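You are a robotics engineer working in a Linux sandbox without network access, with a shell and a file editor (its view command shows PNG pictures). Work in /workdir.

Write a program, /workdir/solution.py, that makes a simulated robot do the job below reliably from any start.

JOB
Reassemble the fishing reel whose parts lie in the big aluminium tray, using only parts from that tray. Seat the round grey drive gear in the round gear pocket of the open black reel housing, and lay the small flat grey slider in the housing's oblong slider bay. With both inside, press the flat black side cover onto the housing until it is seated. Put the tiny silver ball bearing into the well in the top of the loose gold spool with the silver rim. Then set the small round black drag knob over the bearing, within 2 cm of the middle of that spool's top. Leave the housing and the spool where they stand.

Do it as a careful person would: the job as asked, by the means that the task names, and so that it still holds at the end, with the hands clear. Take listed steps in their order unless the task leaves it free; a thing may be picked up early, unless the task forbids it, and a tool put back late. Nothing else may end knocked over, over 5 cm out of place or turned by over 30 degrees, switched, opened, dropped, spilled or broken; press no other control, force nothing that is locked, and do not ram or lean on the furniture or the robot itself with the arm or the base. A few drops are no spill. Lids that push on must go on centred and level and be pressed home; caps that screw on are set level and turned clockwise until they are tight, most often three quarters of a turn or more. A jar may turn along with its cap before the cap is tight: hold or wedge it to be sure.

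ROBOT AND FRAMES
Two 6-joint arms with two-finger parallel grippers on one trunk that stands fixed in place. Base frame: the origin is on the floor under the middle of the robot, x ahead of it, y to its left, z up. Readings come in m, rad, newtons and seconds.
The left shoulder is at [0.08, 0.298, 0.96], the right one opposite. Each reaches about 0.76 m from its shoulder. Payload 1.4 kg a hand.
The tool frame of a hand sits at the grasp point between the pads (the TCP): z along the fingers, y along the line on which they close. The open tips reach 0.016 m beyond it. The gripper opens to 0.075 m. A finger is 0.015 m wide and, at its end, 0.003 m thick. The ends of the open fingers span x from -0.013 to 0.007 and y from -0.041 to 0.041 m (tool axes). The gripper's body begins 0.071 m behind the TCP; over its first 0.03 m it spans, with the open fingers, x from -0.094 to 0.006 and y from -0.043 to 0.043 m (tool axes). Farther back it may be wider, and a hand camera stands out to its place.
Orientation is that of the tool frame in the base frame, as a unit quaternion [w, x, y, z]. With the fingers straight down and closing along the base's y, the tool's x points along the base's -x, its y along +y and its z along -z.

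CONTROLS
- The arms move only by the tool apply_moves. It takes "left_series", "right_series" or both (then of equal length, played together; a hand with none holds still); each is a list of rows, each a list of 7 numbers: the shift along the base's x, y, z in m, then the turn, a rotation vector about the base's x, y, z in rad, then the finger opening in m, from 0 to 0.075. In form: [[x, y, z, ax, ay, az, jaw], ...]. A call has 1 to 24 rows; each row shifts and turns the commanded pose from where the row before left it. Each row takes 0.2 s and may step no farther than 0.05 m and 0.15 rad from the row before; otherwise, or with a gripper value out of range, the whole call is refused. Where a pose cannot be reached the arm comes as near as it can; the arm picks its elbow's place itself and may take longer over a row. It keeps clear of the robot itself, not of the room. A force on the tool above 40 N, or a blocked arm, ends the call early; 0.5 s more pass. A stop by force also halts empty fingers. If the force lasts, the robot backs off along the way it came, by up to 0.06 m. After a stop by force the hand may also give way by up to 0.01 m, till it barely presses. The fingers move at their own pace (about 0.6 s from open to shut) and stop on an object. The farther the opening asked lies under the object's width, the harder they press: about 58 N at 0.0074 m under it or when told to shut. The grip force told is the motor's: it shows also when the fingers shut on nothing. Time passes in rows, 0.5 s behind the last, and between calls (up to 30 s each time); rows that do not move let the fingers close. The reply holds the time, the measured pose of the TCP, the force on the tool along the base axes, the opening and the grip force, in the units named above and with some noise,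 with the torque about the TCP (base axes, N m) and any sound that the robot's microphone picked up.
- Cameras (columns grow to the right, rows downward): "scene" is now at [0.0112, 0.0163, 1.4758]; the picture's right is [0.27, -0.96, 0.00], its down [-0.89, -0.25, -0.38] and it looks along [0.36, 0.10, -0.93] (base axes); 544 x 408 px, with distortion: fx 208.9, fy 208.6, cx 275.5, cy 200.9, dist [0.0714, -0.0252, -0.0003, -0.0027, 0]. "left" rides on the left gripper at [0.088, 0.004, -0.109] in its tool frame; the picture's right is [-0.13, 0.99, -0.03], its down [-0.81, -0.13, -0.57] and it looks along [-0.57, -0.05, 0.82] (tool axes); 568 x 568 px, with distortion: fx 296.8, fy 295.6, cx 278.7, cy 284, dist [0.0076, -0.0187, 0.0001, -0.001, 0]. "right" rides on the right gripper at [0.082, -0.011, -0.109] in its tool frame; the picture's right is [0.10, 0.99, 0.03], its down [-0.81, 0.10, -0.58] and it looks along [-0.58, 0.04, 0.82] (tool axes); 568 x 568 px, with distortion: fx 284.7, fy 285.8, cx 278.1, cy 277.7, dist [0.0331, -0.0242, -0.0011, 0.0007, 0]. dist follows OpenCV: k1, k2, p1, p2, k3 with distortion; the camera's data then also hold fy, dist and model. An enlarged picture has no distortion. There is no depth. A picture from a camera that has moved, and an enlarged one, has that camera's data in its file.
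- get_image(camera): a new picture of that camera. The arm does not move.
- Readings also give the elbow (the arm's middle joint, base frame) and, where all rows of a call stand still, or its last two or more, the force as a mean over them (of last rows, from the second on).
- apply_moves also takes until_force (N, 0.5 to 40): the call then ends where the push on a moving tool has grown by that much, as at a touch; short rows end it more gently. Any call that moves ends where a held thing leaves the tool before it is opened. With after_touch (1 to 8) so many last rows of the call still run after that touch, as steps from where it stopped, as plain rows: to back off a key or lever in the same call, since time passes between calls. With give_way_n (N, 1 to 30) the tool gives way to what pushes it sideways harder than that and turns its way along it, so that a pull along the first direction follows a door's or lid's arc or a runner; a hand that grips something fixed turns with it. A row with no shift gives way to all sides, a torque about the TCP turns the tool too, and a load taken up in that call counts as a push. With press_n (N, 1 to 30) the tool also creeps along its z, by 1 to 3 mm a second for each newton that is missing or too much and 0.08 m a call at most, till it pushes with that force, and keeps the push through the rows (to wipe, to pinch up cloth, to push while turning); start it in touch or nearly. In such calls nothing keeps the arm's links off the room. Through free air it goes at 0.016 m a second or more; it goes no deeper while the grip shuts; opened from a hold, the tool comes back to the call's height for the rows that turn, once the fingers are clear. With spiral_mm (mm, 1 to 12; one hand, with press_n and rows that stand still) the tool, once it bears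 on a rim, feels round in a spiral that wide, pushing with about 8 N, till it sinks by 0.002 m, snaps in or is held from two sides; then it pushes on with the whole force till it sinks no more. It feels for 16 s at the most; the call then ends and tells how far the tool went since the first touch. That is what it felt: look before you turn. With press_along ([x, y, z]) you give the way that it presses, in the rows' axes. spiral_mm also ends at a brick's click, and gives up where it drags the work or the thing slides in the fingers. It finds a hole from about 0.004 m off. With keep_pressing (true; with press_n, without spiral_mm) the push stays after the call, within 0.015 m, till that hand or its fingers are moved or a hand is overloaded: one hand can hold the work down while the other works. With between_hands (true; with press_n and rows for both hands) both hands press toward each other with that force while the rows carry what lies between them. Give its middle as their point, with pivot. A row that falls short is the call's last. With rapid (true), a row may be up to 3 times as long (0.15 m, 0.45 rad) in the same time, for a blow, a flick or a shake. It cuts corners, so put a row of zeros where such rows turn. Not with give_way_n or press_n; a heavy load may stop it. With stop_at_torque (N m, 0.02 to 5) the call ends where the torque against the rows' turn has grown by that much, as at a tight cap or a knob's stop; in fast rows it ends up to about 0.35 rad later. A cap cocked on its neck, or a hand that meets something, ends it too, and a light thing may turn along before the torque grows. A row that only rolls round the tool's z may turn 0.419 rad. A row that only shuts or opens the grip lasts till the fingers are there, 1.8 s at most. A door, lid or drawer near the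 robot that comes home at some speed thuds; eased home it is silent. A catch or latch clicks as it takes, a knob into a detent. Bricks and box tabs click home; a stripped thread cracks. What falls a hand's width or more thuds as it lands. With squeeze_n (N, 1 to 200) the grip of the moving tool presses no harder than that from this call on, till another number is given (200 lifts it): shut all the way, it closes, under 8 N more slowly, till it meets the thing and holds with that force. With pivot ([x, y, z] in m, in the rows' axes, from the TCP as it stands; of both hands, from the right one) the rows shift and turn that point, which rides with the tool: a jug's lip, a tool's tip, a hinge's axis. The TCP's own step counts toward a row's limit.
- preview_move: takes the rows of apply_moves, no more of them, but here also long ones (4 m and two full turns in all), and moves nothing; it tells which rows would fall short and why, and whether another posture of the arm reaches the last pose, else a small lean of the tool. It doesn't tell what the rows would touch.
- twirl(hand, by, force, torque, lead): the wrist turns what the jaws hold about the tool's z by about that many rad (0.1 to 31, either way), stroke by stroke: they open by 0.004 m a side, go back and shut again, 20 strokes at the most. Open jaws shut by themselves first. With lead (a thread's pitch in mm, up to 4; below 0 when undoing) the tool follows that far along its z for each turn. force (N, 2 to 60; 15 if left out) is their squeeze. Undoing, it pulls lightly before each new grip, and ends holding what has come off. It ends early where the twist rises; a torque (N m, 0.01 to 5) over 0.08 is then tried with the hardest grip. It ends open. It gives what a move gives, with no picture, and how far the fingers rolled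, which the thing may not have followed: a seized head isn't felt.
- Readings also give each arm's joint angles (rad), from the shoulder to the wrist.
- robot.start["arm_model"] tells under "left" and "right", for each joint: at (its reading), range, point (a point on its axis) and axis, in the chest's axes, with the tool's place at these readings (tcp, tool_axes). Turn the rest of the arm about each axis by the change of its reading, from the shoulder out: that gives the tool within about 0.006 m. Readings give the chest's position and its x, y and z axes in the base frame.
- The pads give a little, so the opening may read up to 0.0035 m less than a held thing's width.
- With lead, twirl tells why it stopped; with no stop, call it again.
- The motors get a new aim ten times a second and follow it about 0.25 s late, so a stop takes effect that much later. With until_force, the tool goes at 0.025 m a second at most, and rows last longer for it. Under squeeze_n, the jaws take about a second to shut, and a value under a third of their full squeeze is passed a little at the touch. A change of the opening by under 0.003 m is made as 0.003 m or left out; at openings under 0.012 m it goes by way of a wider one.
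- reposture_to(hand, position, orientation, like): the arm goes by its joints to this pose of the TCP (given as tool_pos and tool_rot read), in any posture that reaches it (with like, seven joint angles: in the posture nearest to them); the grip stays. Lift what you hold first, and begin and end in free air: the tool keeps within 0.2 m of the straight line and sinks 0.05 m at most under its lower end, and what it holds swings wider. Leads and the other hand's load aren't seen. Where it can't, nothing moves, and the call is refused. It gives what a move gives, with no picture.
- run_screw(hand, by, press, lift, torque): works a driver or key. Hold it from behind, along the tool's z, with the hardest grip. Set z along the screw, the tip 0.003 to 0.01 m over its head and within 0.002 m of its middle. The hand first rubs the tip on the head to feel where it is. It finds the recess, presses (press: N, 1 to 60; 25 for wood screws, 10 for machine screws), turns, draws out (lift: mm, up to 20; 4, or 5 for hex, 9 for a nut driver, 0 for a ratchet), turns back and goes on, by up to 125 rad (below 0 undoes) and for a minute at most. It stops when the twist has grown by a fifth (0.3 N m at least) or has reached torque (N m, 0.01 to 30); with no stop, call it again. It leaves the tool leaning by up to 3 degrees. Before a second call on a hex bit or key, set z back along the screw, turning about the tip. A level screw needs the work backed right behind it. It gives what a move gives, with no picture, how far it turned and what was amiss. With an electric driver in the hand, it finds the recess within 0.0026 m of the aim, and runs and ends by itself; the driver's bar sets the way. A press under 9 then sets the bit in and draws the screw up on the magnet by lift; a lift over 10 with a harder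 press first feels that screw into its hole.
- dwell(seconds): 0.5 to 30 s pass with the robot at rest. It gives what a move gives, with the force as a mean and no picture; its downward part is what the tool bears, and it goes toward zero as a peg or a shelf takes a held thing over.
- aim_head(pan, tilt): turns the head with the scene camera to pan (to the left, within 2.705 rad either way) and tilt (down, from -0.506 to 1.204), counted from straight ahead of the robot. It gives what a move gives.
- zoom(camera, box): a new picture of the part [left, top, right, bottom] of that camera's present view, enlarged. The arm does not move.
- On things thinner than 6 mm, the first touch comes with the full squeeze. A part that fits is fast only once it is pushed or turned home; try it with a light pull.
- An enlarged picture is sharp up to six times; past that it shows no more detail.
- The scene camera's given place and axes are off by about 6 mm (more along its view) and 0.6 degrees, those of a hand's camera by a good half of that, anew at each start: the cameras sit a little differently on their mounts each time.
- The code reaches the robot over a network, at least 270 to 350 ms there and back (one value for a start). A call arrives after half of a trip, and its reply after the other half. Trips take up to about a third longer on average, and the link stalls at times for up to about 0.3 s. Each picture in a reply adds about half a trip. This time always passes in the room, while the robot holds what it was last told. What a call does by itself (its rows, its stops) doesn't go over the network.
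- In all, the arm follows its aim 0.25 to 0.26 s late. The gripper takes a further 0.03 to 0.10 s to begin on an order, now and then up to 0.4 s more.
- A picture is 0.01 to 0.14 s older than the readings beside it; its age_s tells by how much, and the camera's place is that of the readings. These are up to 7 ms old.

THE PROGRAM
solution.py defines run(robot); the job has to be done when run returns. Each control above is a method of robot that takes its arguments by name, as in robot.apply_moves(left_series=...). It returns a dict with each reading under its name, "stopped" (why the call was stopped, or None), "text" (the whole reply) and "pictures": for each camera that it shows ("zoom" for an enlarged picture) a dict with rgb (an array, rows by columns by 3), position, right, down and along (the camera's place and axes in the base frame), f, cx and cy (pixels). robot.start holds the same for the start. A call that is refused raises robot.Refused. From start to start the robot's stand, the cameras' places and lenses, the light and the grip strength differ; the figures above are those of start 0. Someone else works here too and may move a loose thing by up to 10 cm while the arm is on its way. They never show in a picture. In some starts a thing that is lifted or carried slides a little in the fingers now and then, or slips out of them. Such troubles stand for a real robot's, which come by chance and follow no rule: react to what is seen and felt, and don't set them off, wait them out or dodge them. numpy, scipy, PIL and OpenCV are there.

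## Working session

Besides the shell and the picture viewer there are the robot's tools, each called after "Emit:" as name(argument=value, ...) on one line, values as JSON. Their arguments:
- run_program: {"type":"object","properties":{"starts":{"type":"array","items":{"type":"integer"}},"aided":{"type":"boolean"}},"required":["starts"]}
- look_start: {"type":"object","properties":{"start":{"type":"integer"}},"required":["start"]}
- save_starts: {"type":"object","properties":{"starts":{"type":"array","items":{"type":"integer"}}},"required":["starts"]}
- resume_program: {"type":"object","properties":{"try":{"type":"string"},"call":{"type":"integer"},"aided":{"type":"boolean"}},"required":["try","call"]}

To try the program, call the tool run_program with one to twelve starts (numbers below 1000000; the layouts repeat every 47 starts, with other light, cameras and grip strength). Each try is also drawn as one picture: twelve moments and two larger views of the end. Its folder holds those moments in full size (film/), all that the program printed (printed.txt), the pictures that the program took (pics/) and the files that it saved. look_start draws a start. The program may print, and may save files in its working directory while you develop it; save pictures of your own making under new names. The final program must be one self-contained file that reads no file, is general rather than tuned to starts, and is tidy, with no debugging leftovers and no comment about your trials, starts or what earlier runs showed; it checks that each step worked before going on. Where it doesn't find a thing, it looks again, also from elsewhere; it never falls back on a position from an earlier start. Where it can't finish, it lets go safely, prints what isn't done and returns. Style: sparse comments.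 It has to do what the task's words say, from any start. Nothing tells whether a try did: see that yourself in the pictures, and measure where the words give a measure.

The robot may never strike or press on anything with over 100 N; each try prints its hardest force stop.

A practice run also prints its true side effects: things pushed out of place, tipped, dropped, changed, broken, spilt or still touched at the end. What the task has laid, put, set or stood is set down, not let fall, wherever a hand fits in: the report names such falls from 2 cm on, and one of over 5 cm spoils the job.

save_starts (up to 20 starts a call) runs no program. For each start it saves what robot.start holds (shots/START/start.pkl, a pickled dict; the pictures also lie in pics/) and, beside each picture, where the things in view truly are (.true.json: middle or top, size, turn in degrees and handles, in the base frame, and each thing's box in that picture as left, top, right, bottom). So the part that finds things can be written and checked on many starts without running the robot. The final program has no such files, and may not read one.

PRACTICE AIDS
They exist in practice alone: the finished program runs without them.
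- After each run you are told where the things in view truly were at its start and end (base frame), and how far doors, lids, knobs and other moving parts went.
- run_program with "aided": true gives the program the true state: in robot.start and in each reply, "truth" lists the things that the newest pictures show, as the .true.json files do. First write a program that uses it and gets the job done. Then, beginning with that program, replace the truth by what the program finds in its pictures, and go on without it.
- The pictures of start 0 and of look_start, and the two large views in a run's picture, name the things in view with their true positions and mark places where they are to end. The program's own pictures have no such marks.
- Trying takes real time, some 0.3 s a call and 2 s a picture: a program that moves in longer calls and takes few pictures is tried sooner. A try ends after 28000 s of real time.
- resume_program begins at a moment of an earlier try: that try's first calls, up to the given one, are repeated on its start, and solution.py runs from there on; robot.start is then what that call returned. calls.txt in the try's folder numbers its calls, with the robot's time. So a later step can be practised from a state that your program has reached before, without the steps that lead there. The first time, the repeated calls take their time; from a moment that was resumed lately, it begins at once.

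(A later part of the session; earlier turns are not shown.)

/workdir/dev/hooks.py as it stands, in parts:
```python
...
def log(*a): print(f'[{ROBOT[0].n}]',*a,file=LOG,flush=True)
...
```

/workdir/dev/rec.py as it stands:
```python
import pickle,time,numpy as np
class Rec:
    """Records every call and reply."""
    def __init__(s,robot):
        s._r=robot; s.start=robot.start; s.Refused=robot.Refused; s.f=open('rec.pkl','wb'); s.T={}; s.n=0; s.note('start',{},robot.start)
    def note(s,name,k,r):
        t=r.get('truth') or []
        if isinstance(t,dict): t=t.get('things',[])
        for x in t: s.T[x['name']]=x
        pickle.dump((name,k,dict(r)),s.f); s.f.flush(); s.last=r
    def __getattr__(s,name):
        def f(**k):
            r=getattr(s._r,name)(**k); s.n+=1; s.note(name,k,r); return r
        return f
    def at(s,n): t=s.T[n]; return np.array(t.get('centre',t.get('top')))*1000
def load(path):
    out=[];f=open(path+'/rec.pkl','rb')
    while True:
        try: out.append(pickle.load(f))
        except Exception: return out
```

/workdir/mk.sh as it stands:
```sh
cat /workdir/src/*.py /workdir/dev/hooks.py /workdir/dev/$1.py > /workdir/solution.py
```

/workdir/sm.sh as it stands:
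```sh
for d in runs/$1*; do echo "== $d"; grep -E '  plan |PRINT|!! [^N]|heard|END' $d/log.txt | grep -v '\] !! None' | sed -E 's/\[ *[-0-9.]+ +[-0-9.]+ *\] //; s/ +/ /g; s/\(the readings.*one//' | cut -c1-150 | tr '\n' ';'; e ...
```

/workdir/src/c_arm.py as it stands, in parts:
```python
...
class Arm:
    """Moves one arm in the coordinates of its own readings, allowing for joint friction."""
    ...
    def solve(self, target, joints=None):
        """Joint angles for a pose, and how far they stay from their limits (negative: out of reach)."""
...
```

View /workdir/m.png

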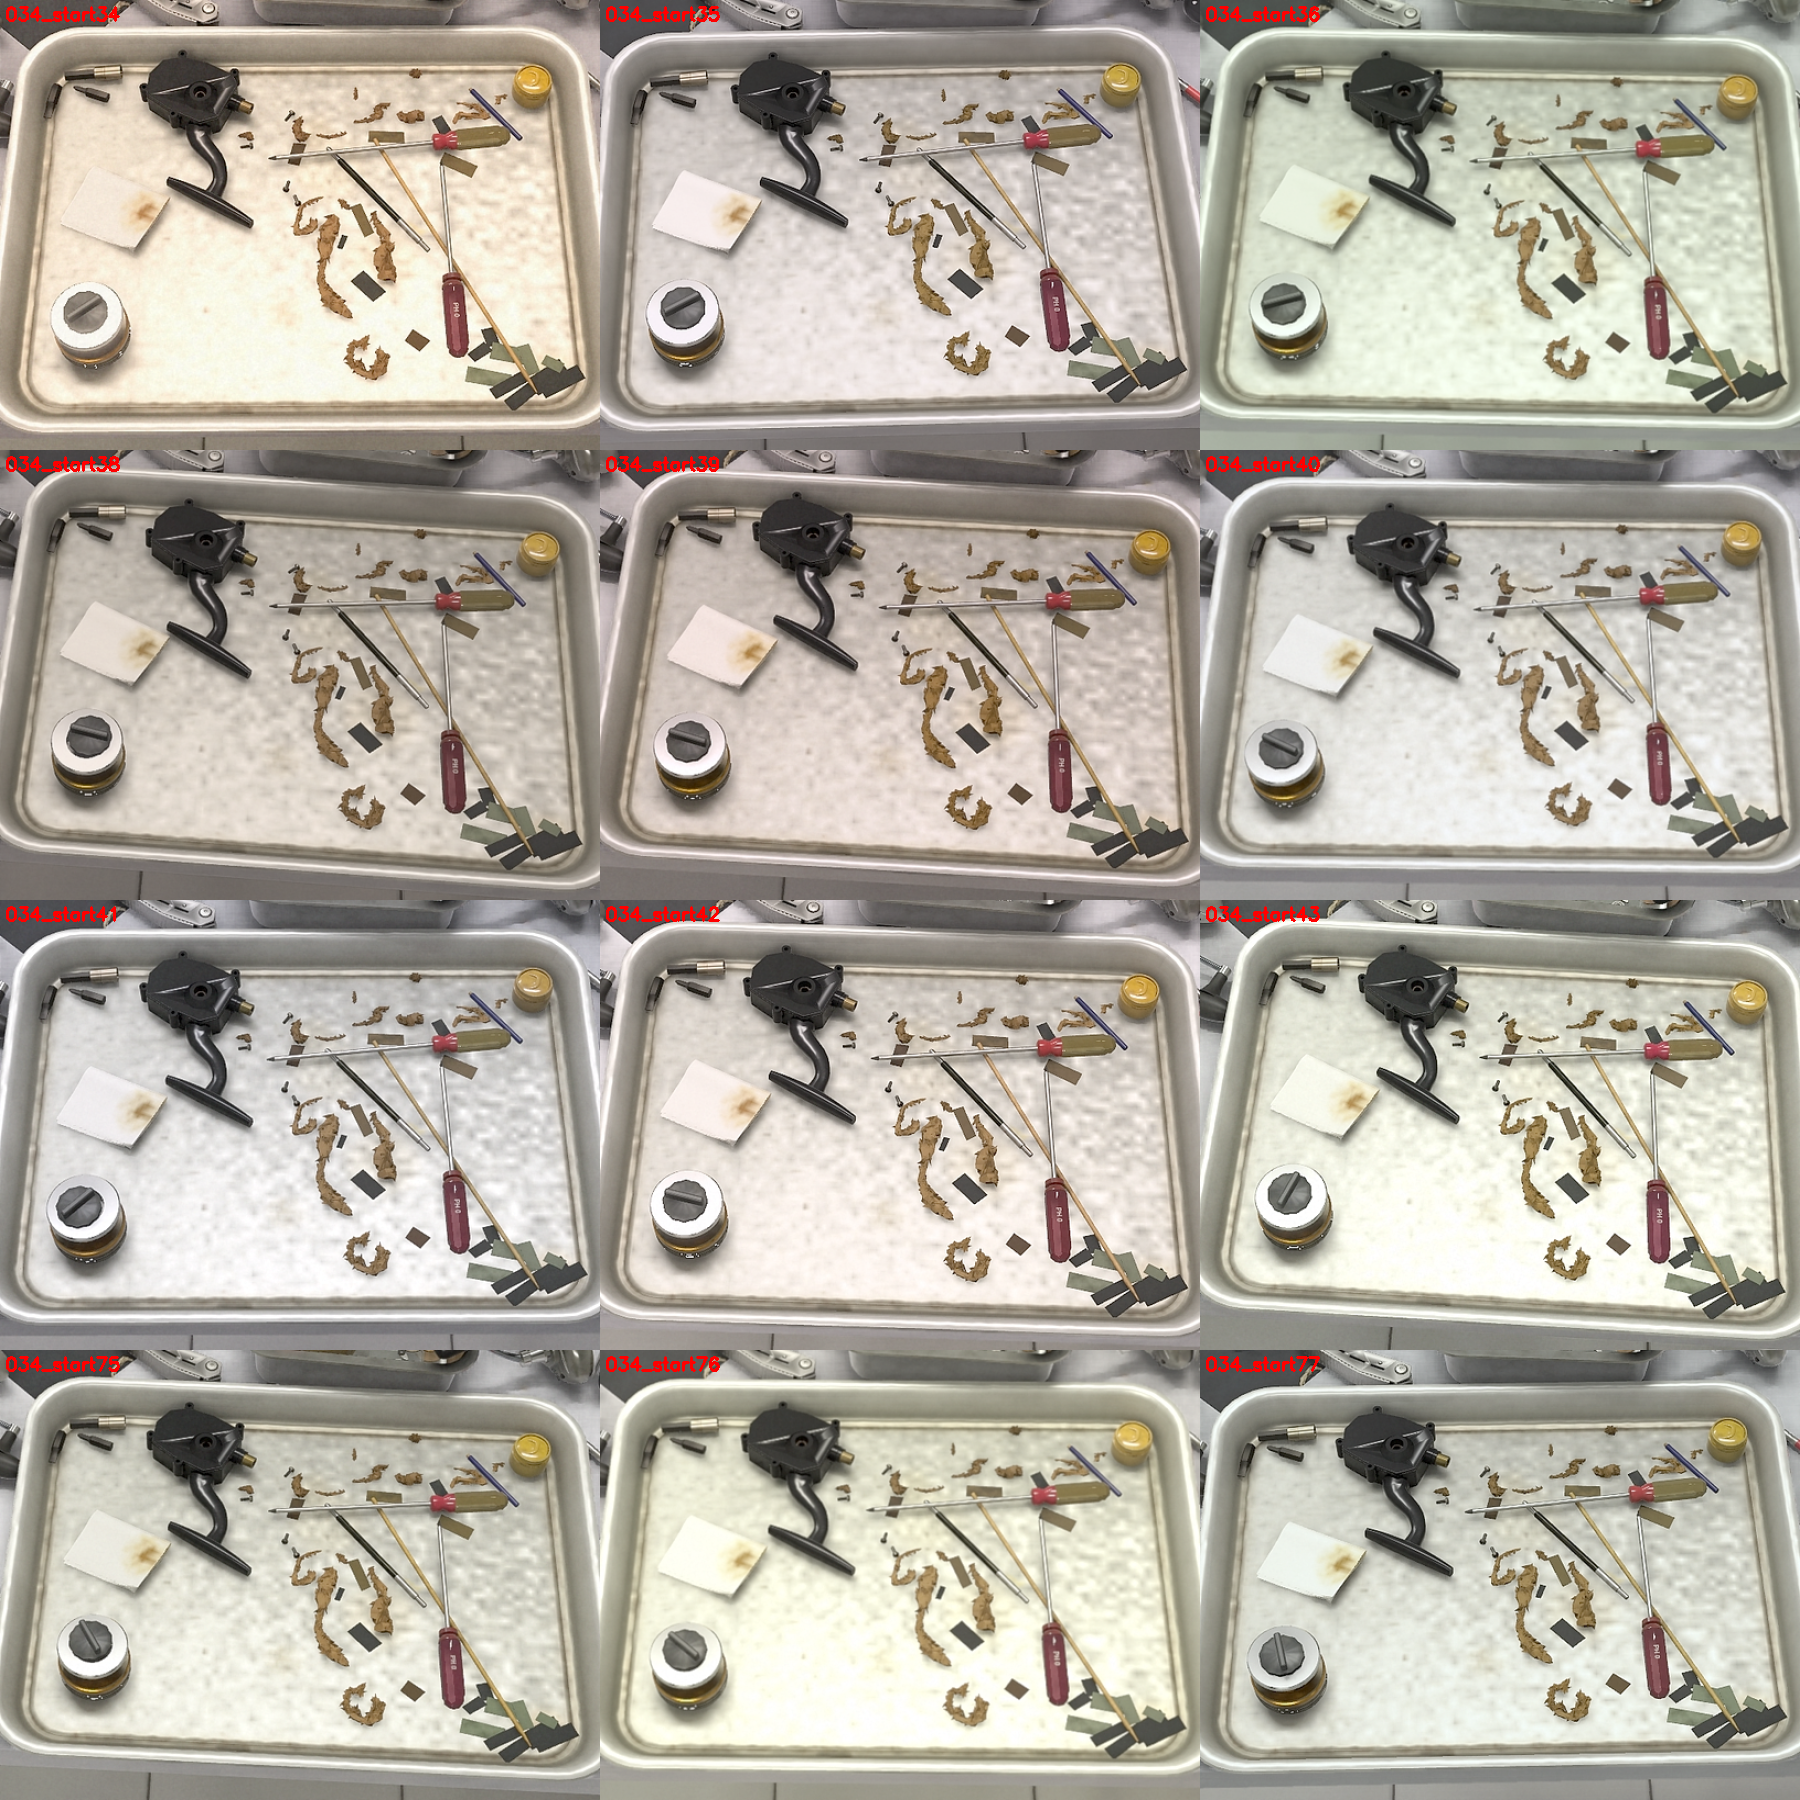

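```bash
cd /workdir && cat >> dev/hooks.py <<'E'
_reach=Arm.reach
def reach(self,target,joints=None):
    try: return _reach(self,target,joints)
    except Setback:
        import traceback; q,m=self.solve(target,joints)
        log('REACH',[f.name for f in traceback.extract_stack()[-9:-1]],target[:3,3],(q*100).round(),round(m,3),(self.limits*100).round().tolist(),'now',(self.joints*100).round()); raise
Arm.reach=reach
E
sh mk.sh t_all
```

```text
(no output)
```

Emit:
run_program(starts=[38,85], aided=true)

```text
start 38: the program ran to its end; ended at 706 s after 305 calls; force stops 0; side effects: none; picture: runs/035_start38/film.png
truly, at the start (base frame, m): main drive gear middle [0.537, -0.182, 0.765], turned 27.0 degrees; gear pocket top [0.531, -0.022, 0.759], turned -121.0 degrees; oscillation slider middle [0.539, -0.069, 0.76], turned -107.0 degrees; slider bay top [0.541, -0.007, 0.764], turned -121.0 degrees; open reel housing middle [0.507, -0.025, 0.765], turned -121.0 degrees; large ball bearing middle [0.354, -0.077, 0.758], turned -67.0 degrees; gold spool well top [0.376, 0.048, 0.779], turned -94.0 degrees; loose drag knob middle [0.428, -0.033, 0.761], turned 175.0 degrees; gold spool middle [0.376, 0.048, 0.772], turned -95.0 degrees; sandpaper strip middle [0.338, -0.207, 0.757], turned -167.0 degrees; sandpaper strip middle [0.334, -0.221, 0.757], turned -123.0 degrees; sandpaper strip middle [0.343, -0.197, 0.757], turned -106.0 degrees; sandpaper strip middle [0.326, -0.218, 0.756], turned -63.0 degrees; sandpaper strip middle [0.324, -0.194, 0.757], turned -65.0 degrees; sandpaper strip middle [0.317, -0.201, 0.757], turned -59.0 degrees; sandpaper strip middle [0.323, -0.225, 0.757], turned -68.0 degrees
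truly, at the end (base frame, m): main drive gear middle [0.524, -0.026, 0.767], turned 59.0 degrees; gear pocket top [0.524, -0.026, 0.759], turned -121.0 degrees; oscillation slider middle [0.534, -0.01, 0.768], turned -120.0 degrees; slider bay top [0.534, -0.012, 0.764], turned -121.0 degrees; open reel housing middle [0.5, -0.029, 0.765], turned -121.0 degrees; large ball bearing middle [0.376, 0.048, 0.781], turned -56.0 degrees; gold spool well top [0.376, 0.048, 0.779], turned -95.0 degrees; loose drag knob middle [0.377, 0.047, 0.793], turned 178.0 degrees; gold spool middle [0.376, 0.048, 0.772], turned -95.0 degrees; stubby screwdriver middle [0.373, -0.326, 0.766], turned -154.0 degrees; green handled pliers middle [0.358, -0.432, 0.759], turned 178.0 degrees; small blue pliers middle [0.407, -0.394, 0.758], turned 163.0 degrees; green handled pliers handle middle [0.348, -0.443, 0.759], turned to 0.0 degrees (shut 0.0, open 32.0); small blue pliers handle middle [0.396, -0.401, 0.758], turned to 0.0 degrees (shut 0.0, open 32.0); sandpaper strip middle [0.323, -0.225, 0.757], turned -68.0 degrees; sandpaper strip middle [0.334, -0.222, 0.757], turned -123.0 degrees
truly, parts that move: green handled pliers handle turns from 0 (shut) to 32 (open) degrees: 0 at the start, 0 to 0 on the way, 0 at the end; small blue pliers handle turns from 0 (shut) to 32 (open) degrees: 0 at the start, 0 to 0 on the way, 0 at the end; blue banded reel crank turns from 0 (shut) to 360 (open) degrees: 0 at the start, 0 to 0 on the way, 0 at the end; multitool handle turns from 42 (shut) to 0 (open) degrees: 0 at the start, 0 to 0 on the way, 0 at the end
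Setback: the slider is not where it was expected.
Setback: a pose is out of the left arm's reach.
Setback: a pose is out of the left arm's reach.
Setback: a pose is out of the right arm's reach.
Setback: a pose is out of the left arm's reach.
The reel is assembled.

start 85: the program ran to its end; ended at 628 s after 272 calls; force stops 0; side effects: none; picture: runs/035_start85/film.png
truly, at the start (base frame, m): main drive gear middle [0.537, -0.182, 0.777], turned 27.0 degrees; gear pocket top [0.531, -0.022, 0.771], turned -121.0 degrees; oscillation slider middle [0.539, -0.069, 0.773], turned -107.0 degrees; slider bay top [0.541, -0.007, 0.776], turned -121.0 degrees; open reel housing middle [0.507, -0.025, 0.777], turned -121.0 degrees; large ball bearing middle [0.354, -0.077, 0.771], turned -67.0 degrees; gold spool well top [0.376, 0.048, 0.792], turned -94.0 degrees; loose drag knob middle [0.428, -0.033, 0.774], turned 175.0 degrees; gold spool middle [0.376, 0.048, 0.785], turned -95.0 degrees; reel side cover middle [0.376, -0.028, 0.773], turned -95.0 degrees; folded used tissue middle [0.457, 0.036, 0.771], its own corners [[0.454, 0.069, 0.769], [0.451, 0.069, 0.769], [0.451, 0.068, 0.77], [0.454, 0.068, 0.77]], 29% lying open; green handled pliers handle middle [0.348, -0.443, 0.771], turned to 0.0 degrees (shut 0.0, open 32.0); green handled pliers middle [0.358, -0.432, 0.771], turned 178.0 degrees; greasy tissue shred middle [0.346, -0.112, 0.772], turned -134.0 degrees; greasy tissue shred middle [0.407, -0.097, 0.772], turned -177.0 degrees; aluminium work tray middle [0.437, -0.082, 0.779], turned -95.0 degrees
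truly, at the end (base frame, m): main drive gear middle [0.524, -0.023, 0.78], turned 62.0 degrees; gear pocket top [0.524, -0.023, 0.771], turned -121.0 degrees; oscillation slider middle [0.535, -0.006, 0.78], turned -121.0 degrees; slider bay top [0.534, -0.008, 0.776], turned -121.0 degrees; open reel housing middle [0.5, -0.026, 0.777], turned -121.0 degrees; large ball bearing middle [0.376, 0.049, 0.794], turned -56.0 degrees; gold spool well top [0.376, 0.048, 0.792], turned -94.0 degrees; loose drag knob middle [0.375, 0.049, 0.806], turned 164.0 degrees; gold spool middle [0.376, 0.048, 0.785], turned -95.0 degrees; stubby screwdriver middle [0.373, -0.326, 0.778], turned -154.0 degrees; green handled pliers middle [0.358, -0.432, 0.771], turned 178.0 degrees; small blue pliers middle [0.407, -0.394, 0.77], turned 163.0 degrees; green handled pliers handle middle [0.348, -0.443, 0.771], turned to 0.0 degrees (shut 0.0, open 32.0); small blue pliers handle middle [0.396, -0.401, 0.771], turned to 0.0 degrees (shut 0.0, open 32.0); sandpaper strip middle [0.323, -0.225, 0.769], turned -68.0 degrees; sandpaper strip middle [0.334, -0.221, 0.769], turned -123.0 degrees
truly, parts that move: green handled pliers handle turns from 0 (shut) to 32 (open) degrees: 0 at the start, 0 to 0 on the way, 0 at the end; small blue pliers handle turns from 0 (shut) to 32 (open) degrees: 0 at the start, 0 to 0 on the way, 0 at the end; blue banded reel crank turns from 0 (shut) to 360 (open) degrees: 0 at the start, 0 to 0 on the way, 0 at the end; multitool handle turns from 42 (shut) to 0 (open) degrees: 0 at the start, 0 to 0 on the way, 0 at the end
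Setback: the slider is not where it was expected.
Setback: something is in the left hand's way.
Setback: a pose is out of the left arm's reach.
The reel is assembled.
```

```bash
cd /workdir && cp /tmp/solution_034.py solution.py; sh sm.sh 035; grep -h REACH runs/035*/log.txt
```

```text
== runs/035_start38
[8] plan 3.7 right housing [24. -1.8 30.2];[54] plan 6.2 left housing [ 32. -16.2 -30.1];[60] PRINT Setback: the slider is not where it was expected.;[63] plan 7.7 left housing [ 32. -16.7 -30.4];[67] PRINT Setback: a pose is out of the left arm's reach.;[73] plan 7.0 left housing [ 32. -16.4 -30. ];[77] PRINT Setback: a pose is out of the left arm's reach.;[80] plan 8.5 right housing [ 32. -16.5 -30. ];[97] PRINT Setback: a pose is out of the right arm's reach.;[110] plan 7.3 left housing [ 32. -14.8 -30. ];[114] PRINT Setback: a pose is out of the left arm's reach.;[117] plan 8.4 right housing [ 32. -14.9 -30. ];[183] plan 3.9 left housing [ 28. -4.3 -30.2];[241] press [-0.7 1.5 -2.3 -0. -0.2 0.1] [ 3.1 1.4 11.2] ['heard: snap'];[247] plan 0.0 right spool [ 8. 35.6 46.3];[276] plan 0.3 left spool [ 12. -42.5 -38.8];[305] PRINT The reel is assembled.;[305] END t=1314;
== runs/035_start85
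[8] plan 3.7 right housing [24. -1.6 30.4];[46] plan 6.6 left housing [ 32. -15.9 -29.9];[52] PRINT Setback: the slider is not where it was expected.;[55] plan 7.2 left housing [ 32. -16.2 -30. ];[64] PRINT Setback: something is in the left hand's way.;[72] plan 7.5 left housing [ 32. -13.8 -29.7];[76] PRINT Setback: a pose is out of the left arm's reach.;[79] plan 9.7 right tray [ 24. -13.9 -4.1];[115] plan 3.8 left housing [ 28. -3.4 -30.1];[143] plan 3.9 left housing [ 28. -5. -31.1];[198] press [-0.3 0.1 -2.1 -0.1 -0.1 0. ] [ 0.8 -0.3 14. ] ['heard: snap'];[204] plan 0.0 right spool [ 8. 36.4 46.8];[243] plan 0.4 left spool [ 12. -27.2 -38.5];[272] PRINT The reel is assembled.;[272] END t=1375;
[60] REACH ['run', 'run', 'park', 'rise', 'go', 'go', 'glide', 'glide'] [545.6 -48.7 823. ] [ 65. 136.  28. 104. 175.  35.] -1.0 [[-258.0, 302.0], [-154.0, 206.0], [33.0, 305.0], [-154.0, 154.0], [3.0, 311.0], [-206.0, 206.0]] now [ 65. 134.  35.  99. 175.  35.]
[67] REACH ['g', 'advance', 'g', 'pick', 'go', 'go', 'glide', 'glide'] [538.8 -60.4 803.1] [ 67. 136.  36.  97. 175.  36.] -1.0 [[-258.0, 302.0], [-154.0, 206.0], [33.0, 305.0], [-154.0, 154.0], [3.0, 311.0], [-206.0, 206.0]] now [ 65. 128.  47.  92. 175.  34.]
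[67] REACH ['run', 'run', 'park', 'rise', 'go', 'go', 'glide', 'glide'] [542.9 -50.4 835.3] [ 65. 134.  28. 105. 175.  34.] -1.0 [[-258.0, 302.0], [-154.0, 206.0], [33.0, 305.0], [-154.0, 154.0], [3.0, 311.0], [-206.0, 206.0]] now [ 65. 128.  47.  92. 175.  34.]
[77] REACH ['advance', 'g', 'pick', 'travel', 'go', 'go', 'glide', 'glide'] [538.6 -46.3 822.6] [ 65. 136.  28. 107. 173.  32.] -1.0 [[-258.0, 302.0], [-154.0, 206.0], [33.0, 305.0], [-154.0, 154.0], [3.0, 311.0], [-206.0, 206.0]] now [ 71.  75. 123.  95. 157.   1.]
[97] REACH ['g', 'place', 'carry', 'travel', 'go', 'go', 'glide', 'glide'] [539.5  -3.  803.8] [ 63. 139.  30. 125. 208. 116.] -0.033 [[-258.0, 302.0], [-154.0, 206.0], [33.0, 305.0], [-154.0, 154.0], [3.0, 311.0], [-206.0, 206.0]] now [ 52.  90. 128.  54. 195.  74.]
[114] REACH ['advance', 'g', 'pick', 'travel', 'go', 'go', 'glide', 'glide'] [543.3 -51.2 818.2] [ 65. 139.  28. 108. 176.  37.] -1.0 [[-258.0, 302.0], [-154.0, 206.0], [33.0, 305.0], [-154.0, 154.0], [3.0, 311.0], [-206.0, 206.0]] now [ 71.  70. 133.  91. 157.   0.]
[52] REACH ['run', 'run', 'park', 'rise', 'go', 'go', 'glide', 'glide'] [545.8 -46.1 833. ] [ 64. 140.  28. 111. 175.  35.] -1.0 [[-258.0, 302.0], [-154.0, 206.0], [33.0, 305.0], [-154.0, 154.0], [3.0, 311.0], [-206.0, 206.0]] now [ 64. 132.  35. 100. 175.  35.]
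[76] REACH ['advance', 'g', 'pick', 'travel', 'go', 'go', 'glide', 'glide'] [537.8 -44.4 832.7] [ 65. 138.  28. 114. 174.  35.] -1.0 [[-258.0, 302.0], [-154.0, 206.0], [33.0, 305.0], [-154.0, 154.0], [3.0, 311.0], [-206.0, 206.0]] now [ 71.  74. 116. 104. 157.   0.]
```

```bash
cd /workdir && cat src/*.py | diff - solution.py && diff solution.py /tmp/solution_034.py && echo same; wc -l src/*.py; cat src/f_job.py
```

```text
same
   90 src/a_head.py
  194 src/b_shapes.py
  147 src/c_arm.py
  169 src/d_vision.py
  410 src/e_world.py
  449 src/f_job.py
 1459 total


# ---------------------------------------------------------------- planning

class Grip:
    """Where the pads meet a part: spot, height of the fingertips, width, and headings (None: any)."""

    def __init__(self, spot, tips, width, opening, turns=(None,)):
        self.spot, self.tips, self.turns = np.array(spot, float), tips, turns
        self.width, self.opening = width, opening

    def hand(self, T, heading, lean):
        hand = hand_pose(heading, lean)
        along = (apply(hand, TIPS)[:, 2].min() + self.spot[2] - self.tips - 2 * hand[2, 0]) / hand[2, 2]
        return T @ flat(*self.spot, -yaw_of(T)) @ hand @ pose((-2, 0, -along))


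ACROSS_X = (90 * DEG, -90 * DEG)
GRIPS = {
    "gear": Grip((0, 0, 10), 5.5, 7.7, 16),
    "slider": Grip((0, 6.5, 5), 2, 19, 26, ACROSS_X),
    "cover": Grip((-10.5, 1, 3.3), 0, 56, 65, ACROSS_X),
    "bearing": Grip((0, 0, 2.5), 0, 11, 20),
    "knob": Grip((0, 0, 2), 0, 25.4, 33),
}
COVER_MIDDLE = Grip((-9.5, 3.5, 4.2), 4.2, 0, 0)
GEAR_TIP = 10 * DEG  # the gear goes into its pocket near edge first

Plan = namedtuple("Plan", "cost side lean first last base seat")


class Planner:
    """Chooses the arm and the way to hold a part, and a stopover where one hold will not do."""

    def __init__(self, arms, world, eyes):
        self.arms, self.world, self.eyes = arms, world, eyes

    def clearance(self, points, skip):
        """The least room between points and the known parts, the tray or what stands behind it."""
        ahead, _, up = apply(inv(self.world.pose("tray")), points).T
        room = min(np.maximum(self.eyes.inside_tray(points) + 4 + 0.5 * up, up - TRAY_RIM).min(), up.min() + 3,
                   np.maximum(TRAY_FLOOR[0] + 14 - ahead, up - CLUTTER_HEIGHT).min())
        for name in PARTS:
            if name != skip and self.world.knows(name):
                room = min(room, self.eyes.shapes[name].distance(apply(inv(self.world.pose(name)), points)).min())
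        return room

    def cost(self, side, hand, name, gap=None):
        """How awkward a pose of the hand is; infinite if it cannot be taken."""
        arm = self.arms[side]
        joints, margin = arm.solve(self.world.reading(side, hand))
        if margin < 0.05 or arm.solve(raised(arm.forward(joints)[0], 45), joints)[1] < 0.05:
            return np.inf
        camera = apply(hand @ self.eyes.mounts[side], [(0, 0, -10)])
        room = (self.clearance(camera, name) - 26) / 3
        if gap is not None:
            sight = np.linspace(apply(hand, TIPS[0]), camera[0], 20)[1:10]
            room = min(room, self.clearance(apply(hand, finger_points(gap)), name), self.clearance(sight, name) / 2)
        return (max(0, 0.25 - margin) * 10 + max(0, 1 - joints[2]) ** 2 * 20 + joints[5] ** 2
                + max(0, 2.5 - room) ** 2 + max(0, 215 - camera[0, 0]) / 10 + 12 * norm(hand[2, :2] + (0.1, 0)) ** 2)

    def holds(self, name, grip, T, gap=None, tip=0.0):
        """The cost and heading of each way to hold a part at a pose."""
        table = {}
        for side, lean, turn in itertools.product(SIDES, np.arange(0, 33, 4) * DEG, grip.turns):
            if turn is None:
                headings = self.arms[side].bearing(T[:3, 3]) + np.arange(-60, 61, 15) * DEG
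            else:
                headings = [yaw_of(T) + turn]
            table[side, lean, turn] = min((self.cost(side, grip.hand(T, heading, lean + tip), name, gap), heading)
                                          for heading in headings)
        return table

    @staticmethod
    def join(taking, leaving, base, seat):
        key = min(taking, key=lambda key: taking[key][0] + leaving[key][0])
        return Plan(taking[key][0] + leaving[key][0], *key[:2], taking[key][1], leaving[key][1], base, seat)

    def plan(self, name):
        world, grip, home = self.world, GRIPS[name], SEATS[name]
        seats = [flat(*home.place, yaw) for yaw in home.yaws]
        ends = [self.holds(name, grip, world.pose(home.base) @ seat, tip=GEAR_TIP * (name == "gear")) for seat in seats]

        def onward(table):
            return min((self.join(table, end, home.base, seat) for end, seat in zip(ends, seats)), key=lambda p: p.cost)

        start = self.holds(name, grip, world.pose(name), grip.opening)
        plans = [onward(start)]
        if plans[0].cost > 2.5 + min(cost for end in ends for cost, _ in end.values()):
            for seat in self.stopovers(name):
                there = self.holds(name, grip, world.pose("tray") @ seat, grip.opening)
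                first = self.join(start, there, "tray", seat)
                plans.append(first._replace(cost=first.cost + onward(there).cost + 2.5))
        best = min(plans, key=lambda plan: plan.cost)
        if np.isinf(best.cost):
            raise Setback(f"the {name} or its place is out of reach")
        return best

    def stopovers(self, name):
        """Poses on a bare spot of the tray that both arms reach easily."""
        shape, grip = self.eyes.shapes[name], GRIPS[name]
        middle = (shape.corners.min(0) + shape.corners.max(0)) * (0.5, 0.5, 0)
        spots, room = self.eyes.bare_floor(name)
        spare = room - norm((shape.corners - middle)[:, :2]).max()
        stretch = np.max([norm(spots[:, :2] - arm.pivots[0, :2]) for arm in self.arms.values()], 0)
        awkward = np.maximum(stretch - 480, 0) / 20 + np.maximum(300 - spots[:, 0], 0) / 5
        best = np.argmax(np.minimum(spare, 9) - awkward)
        if spare[best] < -3:
            return []
        yaws = np.arange(0, 360, 30) * DEG if grip.turns[0] else [0]
        x, y, _ = apply(inv(self.world.pose("tray")), spots[best])
        return [flat(x, y, 0, yaw) @ pose(-middle) for yaw in yaws]


# ---------------------------------------------------------------- the job

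class Job:
    def __init__(self, robot):
        self.arms = {side: Arm(robot, side) for side in SIDES}
        self.world = World(self.arms)
        self.eyes = Eyes(robot, self.arms, self.world)
        self.planner = Planner(self.arms, self.world, self.eyes)
        self.out = set(SIDES)
        self.shifts = itertools.cycle((0, -25, 10, -12))
        self.taken_from = None
        self.pressed = self.jammed = False

    # -- moving

    def height(self, hand):
        return apply(inv(self.world.pose("floor")) @ hand, TIPS)[:, 2].min()

    def go(self, side, T, pace=6.0):
        self.arms[side].go(self.world.reading(side, T), pace)

    def glide(self, side, *targets, push=0.0):
        self.arms[side].glide([self.world.reading(side, T) for T in targets], 3, push)

    def lower(self, side, T, touch=False):
        """Go down to a pose, leaning on it more while the joints stop short."""
        for push in (0.0, 0.4, 1.0, 2.0, 3.0):
            self.glide(side, T, push=push + 0.8 * touch)
            if self.world.pose(side)[2, 3] < T[2, 3] + 1:
                return

    def rise(self, side, height):
        hand = self.world.pose(side)
        if self.height(hand) < height - 3:
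            self.go(side, raised(hand, height - self.height(hand)), 8)

    def travel(self, side, T, height):
        """Go over T, with the fingertips at a height above the tray's floor."""
        self.rise(side, height)
        self.go(side, raised(T, height - self.height(T)), 18)

    def carry(self, side, name, T):
        """Take a held part over T, as low as the way allows."""
        way = np.linspace(self.world.pose(side)[:2, 3], T[:2, 3], 30)
        shape, spool = self.eyes.shapes[name], self.world.pose("spool")[:2, 3]
        bottom = 42 if norm(way - spool).min() < 40 + shape.radius / 2 else 27
        hanging = self.height(self.world.pose(side)) - apply(self.world.pose(name, "floor"), shape.corners)[:, 2].min()
        self.travel(side, T, bottom + np.clip(hanging, 0, 15))

    def park(self):
        for side in sorted(self.out):
            arm = self.arms[side]
            if side in self.eyes.calibrated:
                with suppress(Setback):
                    self.rise(side, 40)
                    self.rise(side, 70)
            arm.swing(arm.drawn_in(arm.bearing(arm.pose[:3, 3])))
            arm.swing(arm.drawn_in(10 * DEG * np.sign(arm.pivots[0, 1])))
            self.out.remove(side)

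    def bring(self, side):
        """Bring an arm out over the tray and, the first time, learn its errors there."""
        if side in self.out:
            return
        self.park()
        arm, world, eyes = self.arms[side], self.world, self.eyes
        landmarks = list(filter(world.knows, PARTS[:4]))
        middle = np.mean([world.pose(name)[:3, 3] for name in landmarks[:1] + landmarks + ["tray"]], 0)
        bearing = arm.bearing(middle)
        radius = np.clip(norm(middle[:2] - arm.pivots[0, :2]), 380, 470) + next(self.shifts)
        arm.jaw = 60
        self.out.add(side)
        arm.swing(arm.drawn_in(bearing))
        arm.swing(flat(*arm.pivots[0, :2], middle[2] + 110, bearing) @ pose((radius, 0, 0)) @ hand_pose(0, 12 * DEG))
        if side not in eyes.calibrated:
            eyes.calibrate(side, landmarks)

    # -- looking

    def hunt(self, name):
        """Look from the hands for a part that the scene camera does not find."""
        for side in SIDES:
            if not self.world.knows(name):
                self.bring(side)
                self.eyes.scan(side, name)
        if not self.world.knows(name):
            raise Setback(f"the {name} was not found")

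    def see(self, side, *names):
        missing = self.eyes.look(side, *[name for name in names if name != "tray"])
        if missing:
            self.eyes.stirred |= set(missing) & set(SEATS)
            if self.world.parent(missing[0]) not in (*SIDES, "floor", None):
                around = apply(self.world.pose(missing[0]), box((-45, 45), (-45, 45), (0,)))
                self.eyes.seek(missing[0], self.eyes.snap(side, around))
            raise Setback(f"the {missing[0]} is not where it was expected")

    def in_place(self, name):
        home = SEATS[name]
        if not (self.world.knows(name) and self.world.knows(home.base)):
            return False
        T = self.world.pose(name, home.base)
        off = T[:3, 3] - home.place
        return norm(off[:2]) < home.sideways and abs(off[2]) < home.upward and tilt_of(T) < home.tilt

    # -- handling

    def line_up(self, side, target, names, slack):
        """Bring the tool to a target that moves with what the camera sees."""
        for _ in range(4):
            for _ in range(6):
                self.go(side, target())
                error = difference(target(), self.world.pose(side))
                if norm(error[:2]) < 0.7 * slack and abs(error[2]) < 1.5:
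                    break
            self.see(side, *names)
            error = difference(target(), self.world.pose(side))
            if norm(error[:2]) < slack and abs(error[2]) < 2.5:
                return

    def pick(self, name, plan):
        side, grip, world, home = plan.side, GRIPS[name], self.world, SEATS[name]
        arm, turn = self.arms[side], plan.first - yaw_of(world.pose(name))
        on_base = norm(world.pose(name, home.base)[:2, 3] - home.place[:2]) < 15
        names = [home.base, name] if on_base else [name]
        low = 2 if on_base and name == "cover" else 0  # any lower, the pads would take the housing too

        def hand(height):
            T = world.pose(name)
            return raised(grip.hand(T, yaw_of(T) + turn if grip.turns[0] else plan.first, plan.lean), height)

        self.bring(side)
        self.rise(side, 55)
        arm.jaw = grip.opening
        self.travel(side, hand(0), max(55, self.height(hand(30))))
        self.see(side, *names)
        self.go(side, hand(25), 10)
        self.see(side, *names)
        if self.in_place(name) and not self.jammed:
            raise Setback(f"on a closer look the {name} is in place")
        miss = np.zeros(6)
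        for _ in range(4):
            self.line_up(side, lambda: hand(self.eyes.shapes[name].height - grip.tips + 2), names, 1.5)
            self.lower(side, stepped(hand(low), -miss), touch=grip.tips + low == 0)
            self.see(side, *names)
            error = difference(world.pose(side), hand(low))
            if norm(error[:2]) < 2.5 and error[2] < 1.8:
                break
            miss[:2] += np.clip(0.6 * error[:2], -2, 2)
        if norm(error[:3]) > 4:
            raise Setback(f"the fingers do not get down to the {name}")
        self.lift(side, name, names)

    def lift(self, side, name, names):
        arm, grip, world, base = self.arms[side], GRIPS[name], self.world, SEATS[name].base
        self.taken_from, self.jammed = world.pose(side), False
        self.eyes.stirred.add(name)
        world.attach(name, side)
        arm.squeeze(25)
        if not -4.5 < arm.gap - grip.width < 2.5:
            raise Setback(f"the fingers did not close on the {name}")
        world.links[name][1][1, 3] -= apply(world.pose(name, side), grip.spot)[1]
        world.loosen(name, [1.5, 1.5, 0.7, 0.03, 0.03, 0.1])
        self.see(side, *names)
        stood = world.pose(base, "tray")
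        self.rise(side, max(27, self.height(self.taken_from) + 12))
        self.see(side, *names)
        if norm(difference(world.pose(base, "tray"), stood)) > 3:
            raise Setback(f"the {base} came along with the {name}")

    def place(self, name, plan):
        side, base, world = plan.side, plan.base, self.world
        bearing = self.arms[side].bearing((world.pose(base) @ plan.seat)[:3, 3])
        out = np.array([np.cos(bearing), np.sin(bearing), 0])
        into_pocket = (name, base) == ("gear", "housing")

        def hand(height, outward=0.0):
            step = np.r_[out * outward + (0, 0, height), np.cross(out, (0, 0, GEAR_TIP * into_pocket))]
            goal, held = stepped(world.pose(base) @ plan.seat, step), world.pose(side, name)
            if not GRIPS[name].turns[0]:
                goal = goal @ flat(0, 0, 0, plan.last - heading_of(goal @ held))
            return goal @ held

        self.carry(side, name, hand(0))
        self.see(side, base, name)
        if base == "tray" or name == "knob":
            self.line_up(side, lambda: hand(6), [base, name], 3 if base == "tray" else 1.2)
            self.lower(side, hand(0.5), touch=True)
        elif name == "gear":
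            self.sink_gear(side, hand, out)
        elif name == "cover":
            self.land_cover(side, hand)
        else:
            self.hold_in_mouth(side, hand, name, base)
        self.release(name, plan)

    def sink_gear(self, side, hand, out):
        """Dip the gear's near edge into the pocket and draw it against the wall, so the far edge can follow."""
        world, names = self.world, ["housing", "gear"]
        self.line_up(side, lambda: hand(20.5, 2), names, 1.2)
        for _ in range(6):
            self.line_up(side, lambda: hand(9.4, 2), names, 1)
            self.glide(side, hand(4.9, 2), hand(2.9, 0.5), hand(1.9, -3.5))
            for inward in (3.5, 4.5, 5.5, 7):
                if difference(world.pose(side), hand(0))[:3] @ out < -1.5:
                    break
                self.glide(side, hand(2.2, -inward))
            self.see(side, *names)
            ray = unit(world.pose("gear")[:3, 3] - world.pose(side + " camera")[:3, 3])
            if norm(np.cross(ray, world.pose("gear")[:3, 3] - apply(world.pose("housing"), (0, 0, 5.2)))) < 1.3:
                return

    def land_cover(self, side, hand):
        names = ["housing", "cover"]
        for _ in range(6):
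            self.line_up(side, lambda: hand(9.5), names, 1)
            self.lower(side, hand(2), touch=True)
            self.see(side, *names)
            if norm(apply(self.world.pose("cover", "housing"), prism(BODY, 0))[:, :2] - BODY).max() < 1.1:
                return
            self.go(side, raised(self.world.pose(side), 7))
        raise Setback("the cover does not come to lie square on the housing")

    def hold_in_mouth(self, side, hand, name, base):
        """Stop with the fingertips just over the rim: below it they would wedge as they open."""
        top = self.eyes.shapes[base].height
        rim = top - SEATS[name].place[2]
        tips = apply(self.world.pose(side, name), TIPS)[:, 2].min()
        self.line_up(side, lambda: hand(rim + max(1.5, 3.2 - tips)), [base, name], 1.5)
        for lift in (2.5, 3, 4, 5, 7, 9):
            if self.height(self.world.pose(side)) > top + 1.5:
                return
            self.go(side, raised(self.world.pose(side), lift))
        raise Setback(f"the fingers are stuck in the {base}")

    def release(self, name, plan):
        world, side = self.world, plan.side
        parent, sigma = ("floor", np.minimum(SETTLED, LYING)) if plan.base == "tray" else (plan.base, SETTLED)
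        T = world.pose(name, parent)
        self.arms[side].open(self.arms[side].gap + 5)
        world.put(name, parent, flat(*T[:2, 3], plan.seat[2, 3], yaw_of(T)), sigma)
        self.rise(side, self.height(world.pose(side)) + 25)
        self.see(side, plan.base, name)

    def press_cover(self):
        world = self.world
        table = self.planner.holds("cover", COVER_MIDDLE, world.pose("cover"))
        (side, lean, _), (_, heading) = min(table.items(), key=lambda item: item[1])
        arm = self.arms[side]

        def hand(height):
            T = hand_pose(heading, lean)
            return pose(apply(world.pose("cover"), COVER_MIDDLE.spot) + (0, 0, height) - apply(T, TIPS[0])) @ T

        self.bring(side)
        self.travel(side, hand(0), 50)
        arm.open(4)
        self.see(side, "housing", "cover")
        self.line_up(side, lambda: hand(7), ["housing", "cover"], 1.5)
        arm.sounds = ""
        self.glide(side, hand(0), push=3)
        for _ in range(10):
            if "snap" in arm.sounds or arm.force[2] > 34 or arm.press(4)["stopped"]:
                break
        self.pressed = "snap" in arm.sounds
        self.jammed = not self.pressed
        if self.pressed:
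            world.put("cover", "housing", pose(SEATS["cover"].place), 0.3 * SHAKEN)
        self.rise(side, 50)
        world.loosen(side, np.r_[np.zeros(6), world.WANDER, np.zeros(3)])
        if self.jammed:
            raise Setback("the cover did not snap on")
        self.see(side, "housing", "cover")

    # -- the order of work

    def undone(self):
        return [name for name, home in SEATS.items() if not (self.pressed and home.base == "housing")
                and (name == "cover" or not self.in_place(name))]

    def advance(self):
        """Look at the tray and do the first step that is still to be done."""
        self.park()
        self.eyes.survey()
        for name in filter(self.in_place, SEATS):
            self.world.attach(name, SEATS[name].base)
        self.eyes.sunk = set(filter(self.in_place, ("gear", "slider", "bearing")))
        for name in self.undone()[:1]:
            for wanted in ("spool", SEATS[name].base, name):
                self.hunt(wanted)
            if self.jammed or not self.in_place(name):
                self.jammed = False
                plan = self.planner.plan(name)
                self.pick(name, plan)
                self.place(name, plan)
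            elif name == "cover":
                self.press_cover()
            return True
        return False

    def let_go(self):
        """Put a part that is still in a hand back where it came from."""
        world = self.world
        for name, side in itertools.product(SEATS, SIDES):
            if world.parent(name) == side:
                arm = self.arms[side]
                arm.play([arm.aim] * 3)
                if arm.gap > 2:
                    with suppress(Setback):
                        if norm(difference(self.taken_from, world.pose(side))[:2]) > 5:
                            self.carry(side, name, self.taken_from)
                        self.lower(side, self.taken_from)
                    arm.open(arm.gap + 6)
                world.forget(name)


def run(robot):
    job, in_a_row = Job(robot), 0
    for _ in range(30):
        try:
            if not job.advance():
                print("The reel is assembled.")
                return
            in_a_row = 0
        except (Setback, robot.Refused) as trouble:
            print(f"Setback: {trouble}.")
            job.let_go()
            job.park()
            in_a_row += 1
            if in_a_row == 7:
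                break
            if in_a_row % 2 == 0:
                job.eyes.start_afresh()
    job.park()
    print("Not done, these parts are not fitted:", ", ".join(job.undone()))
```

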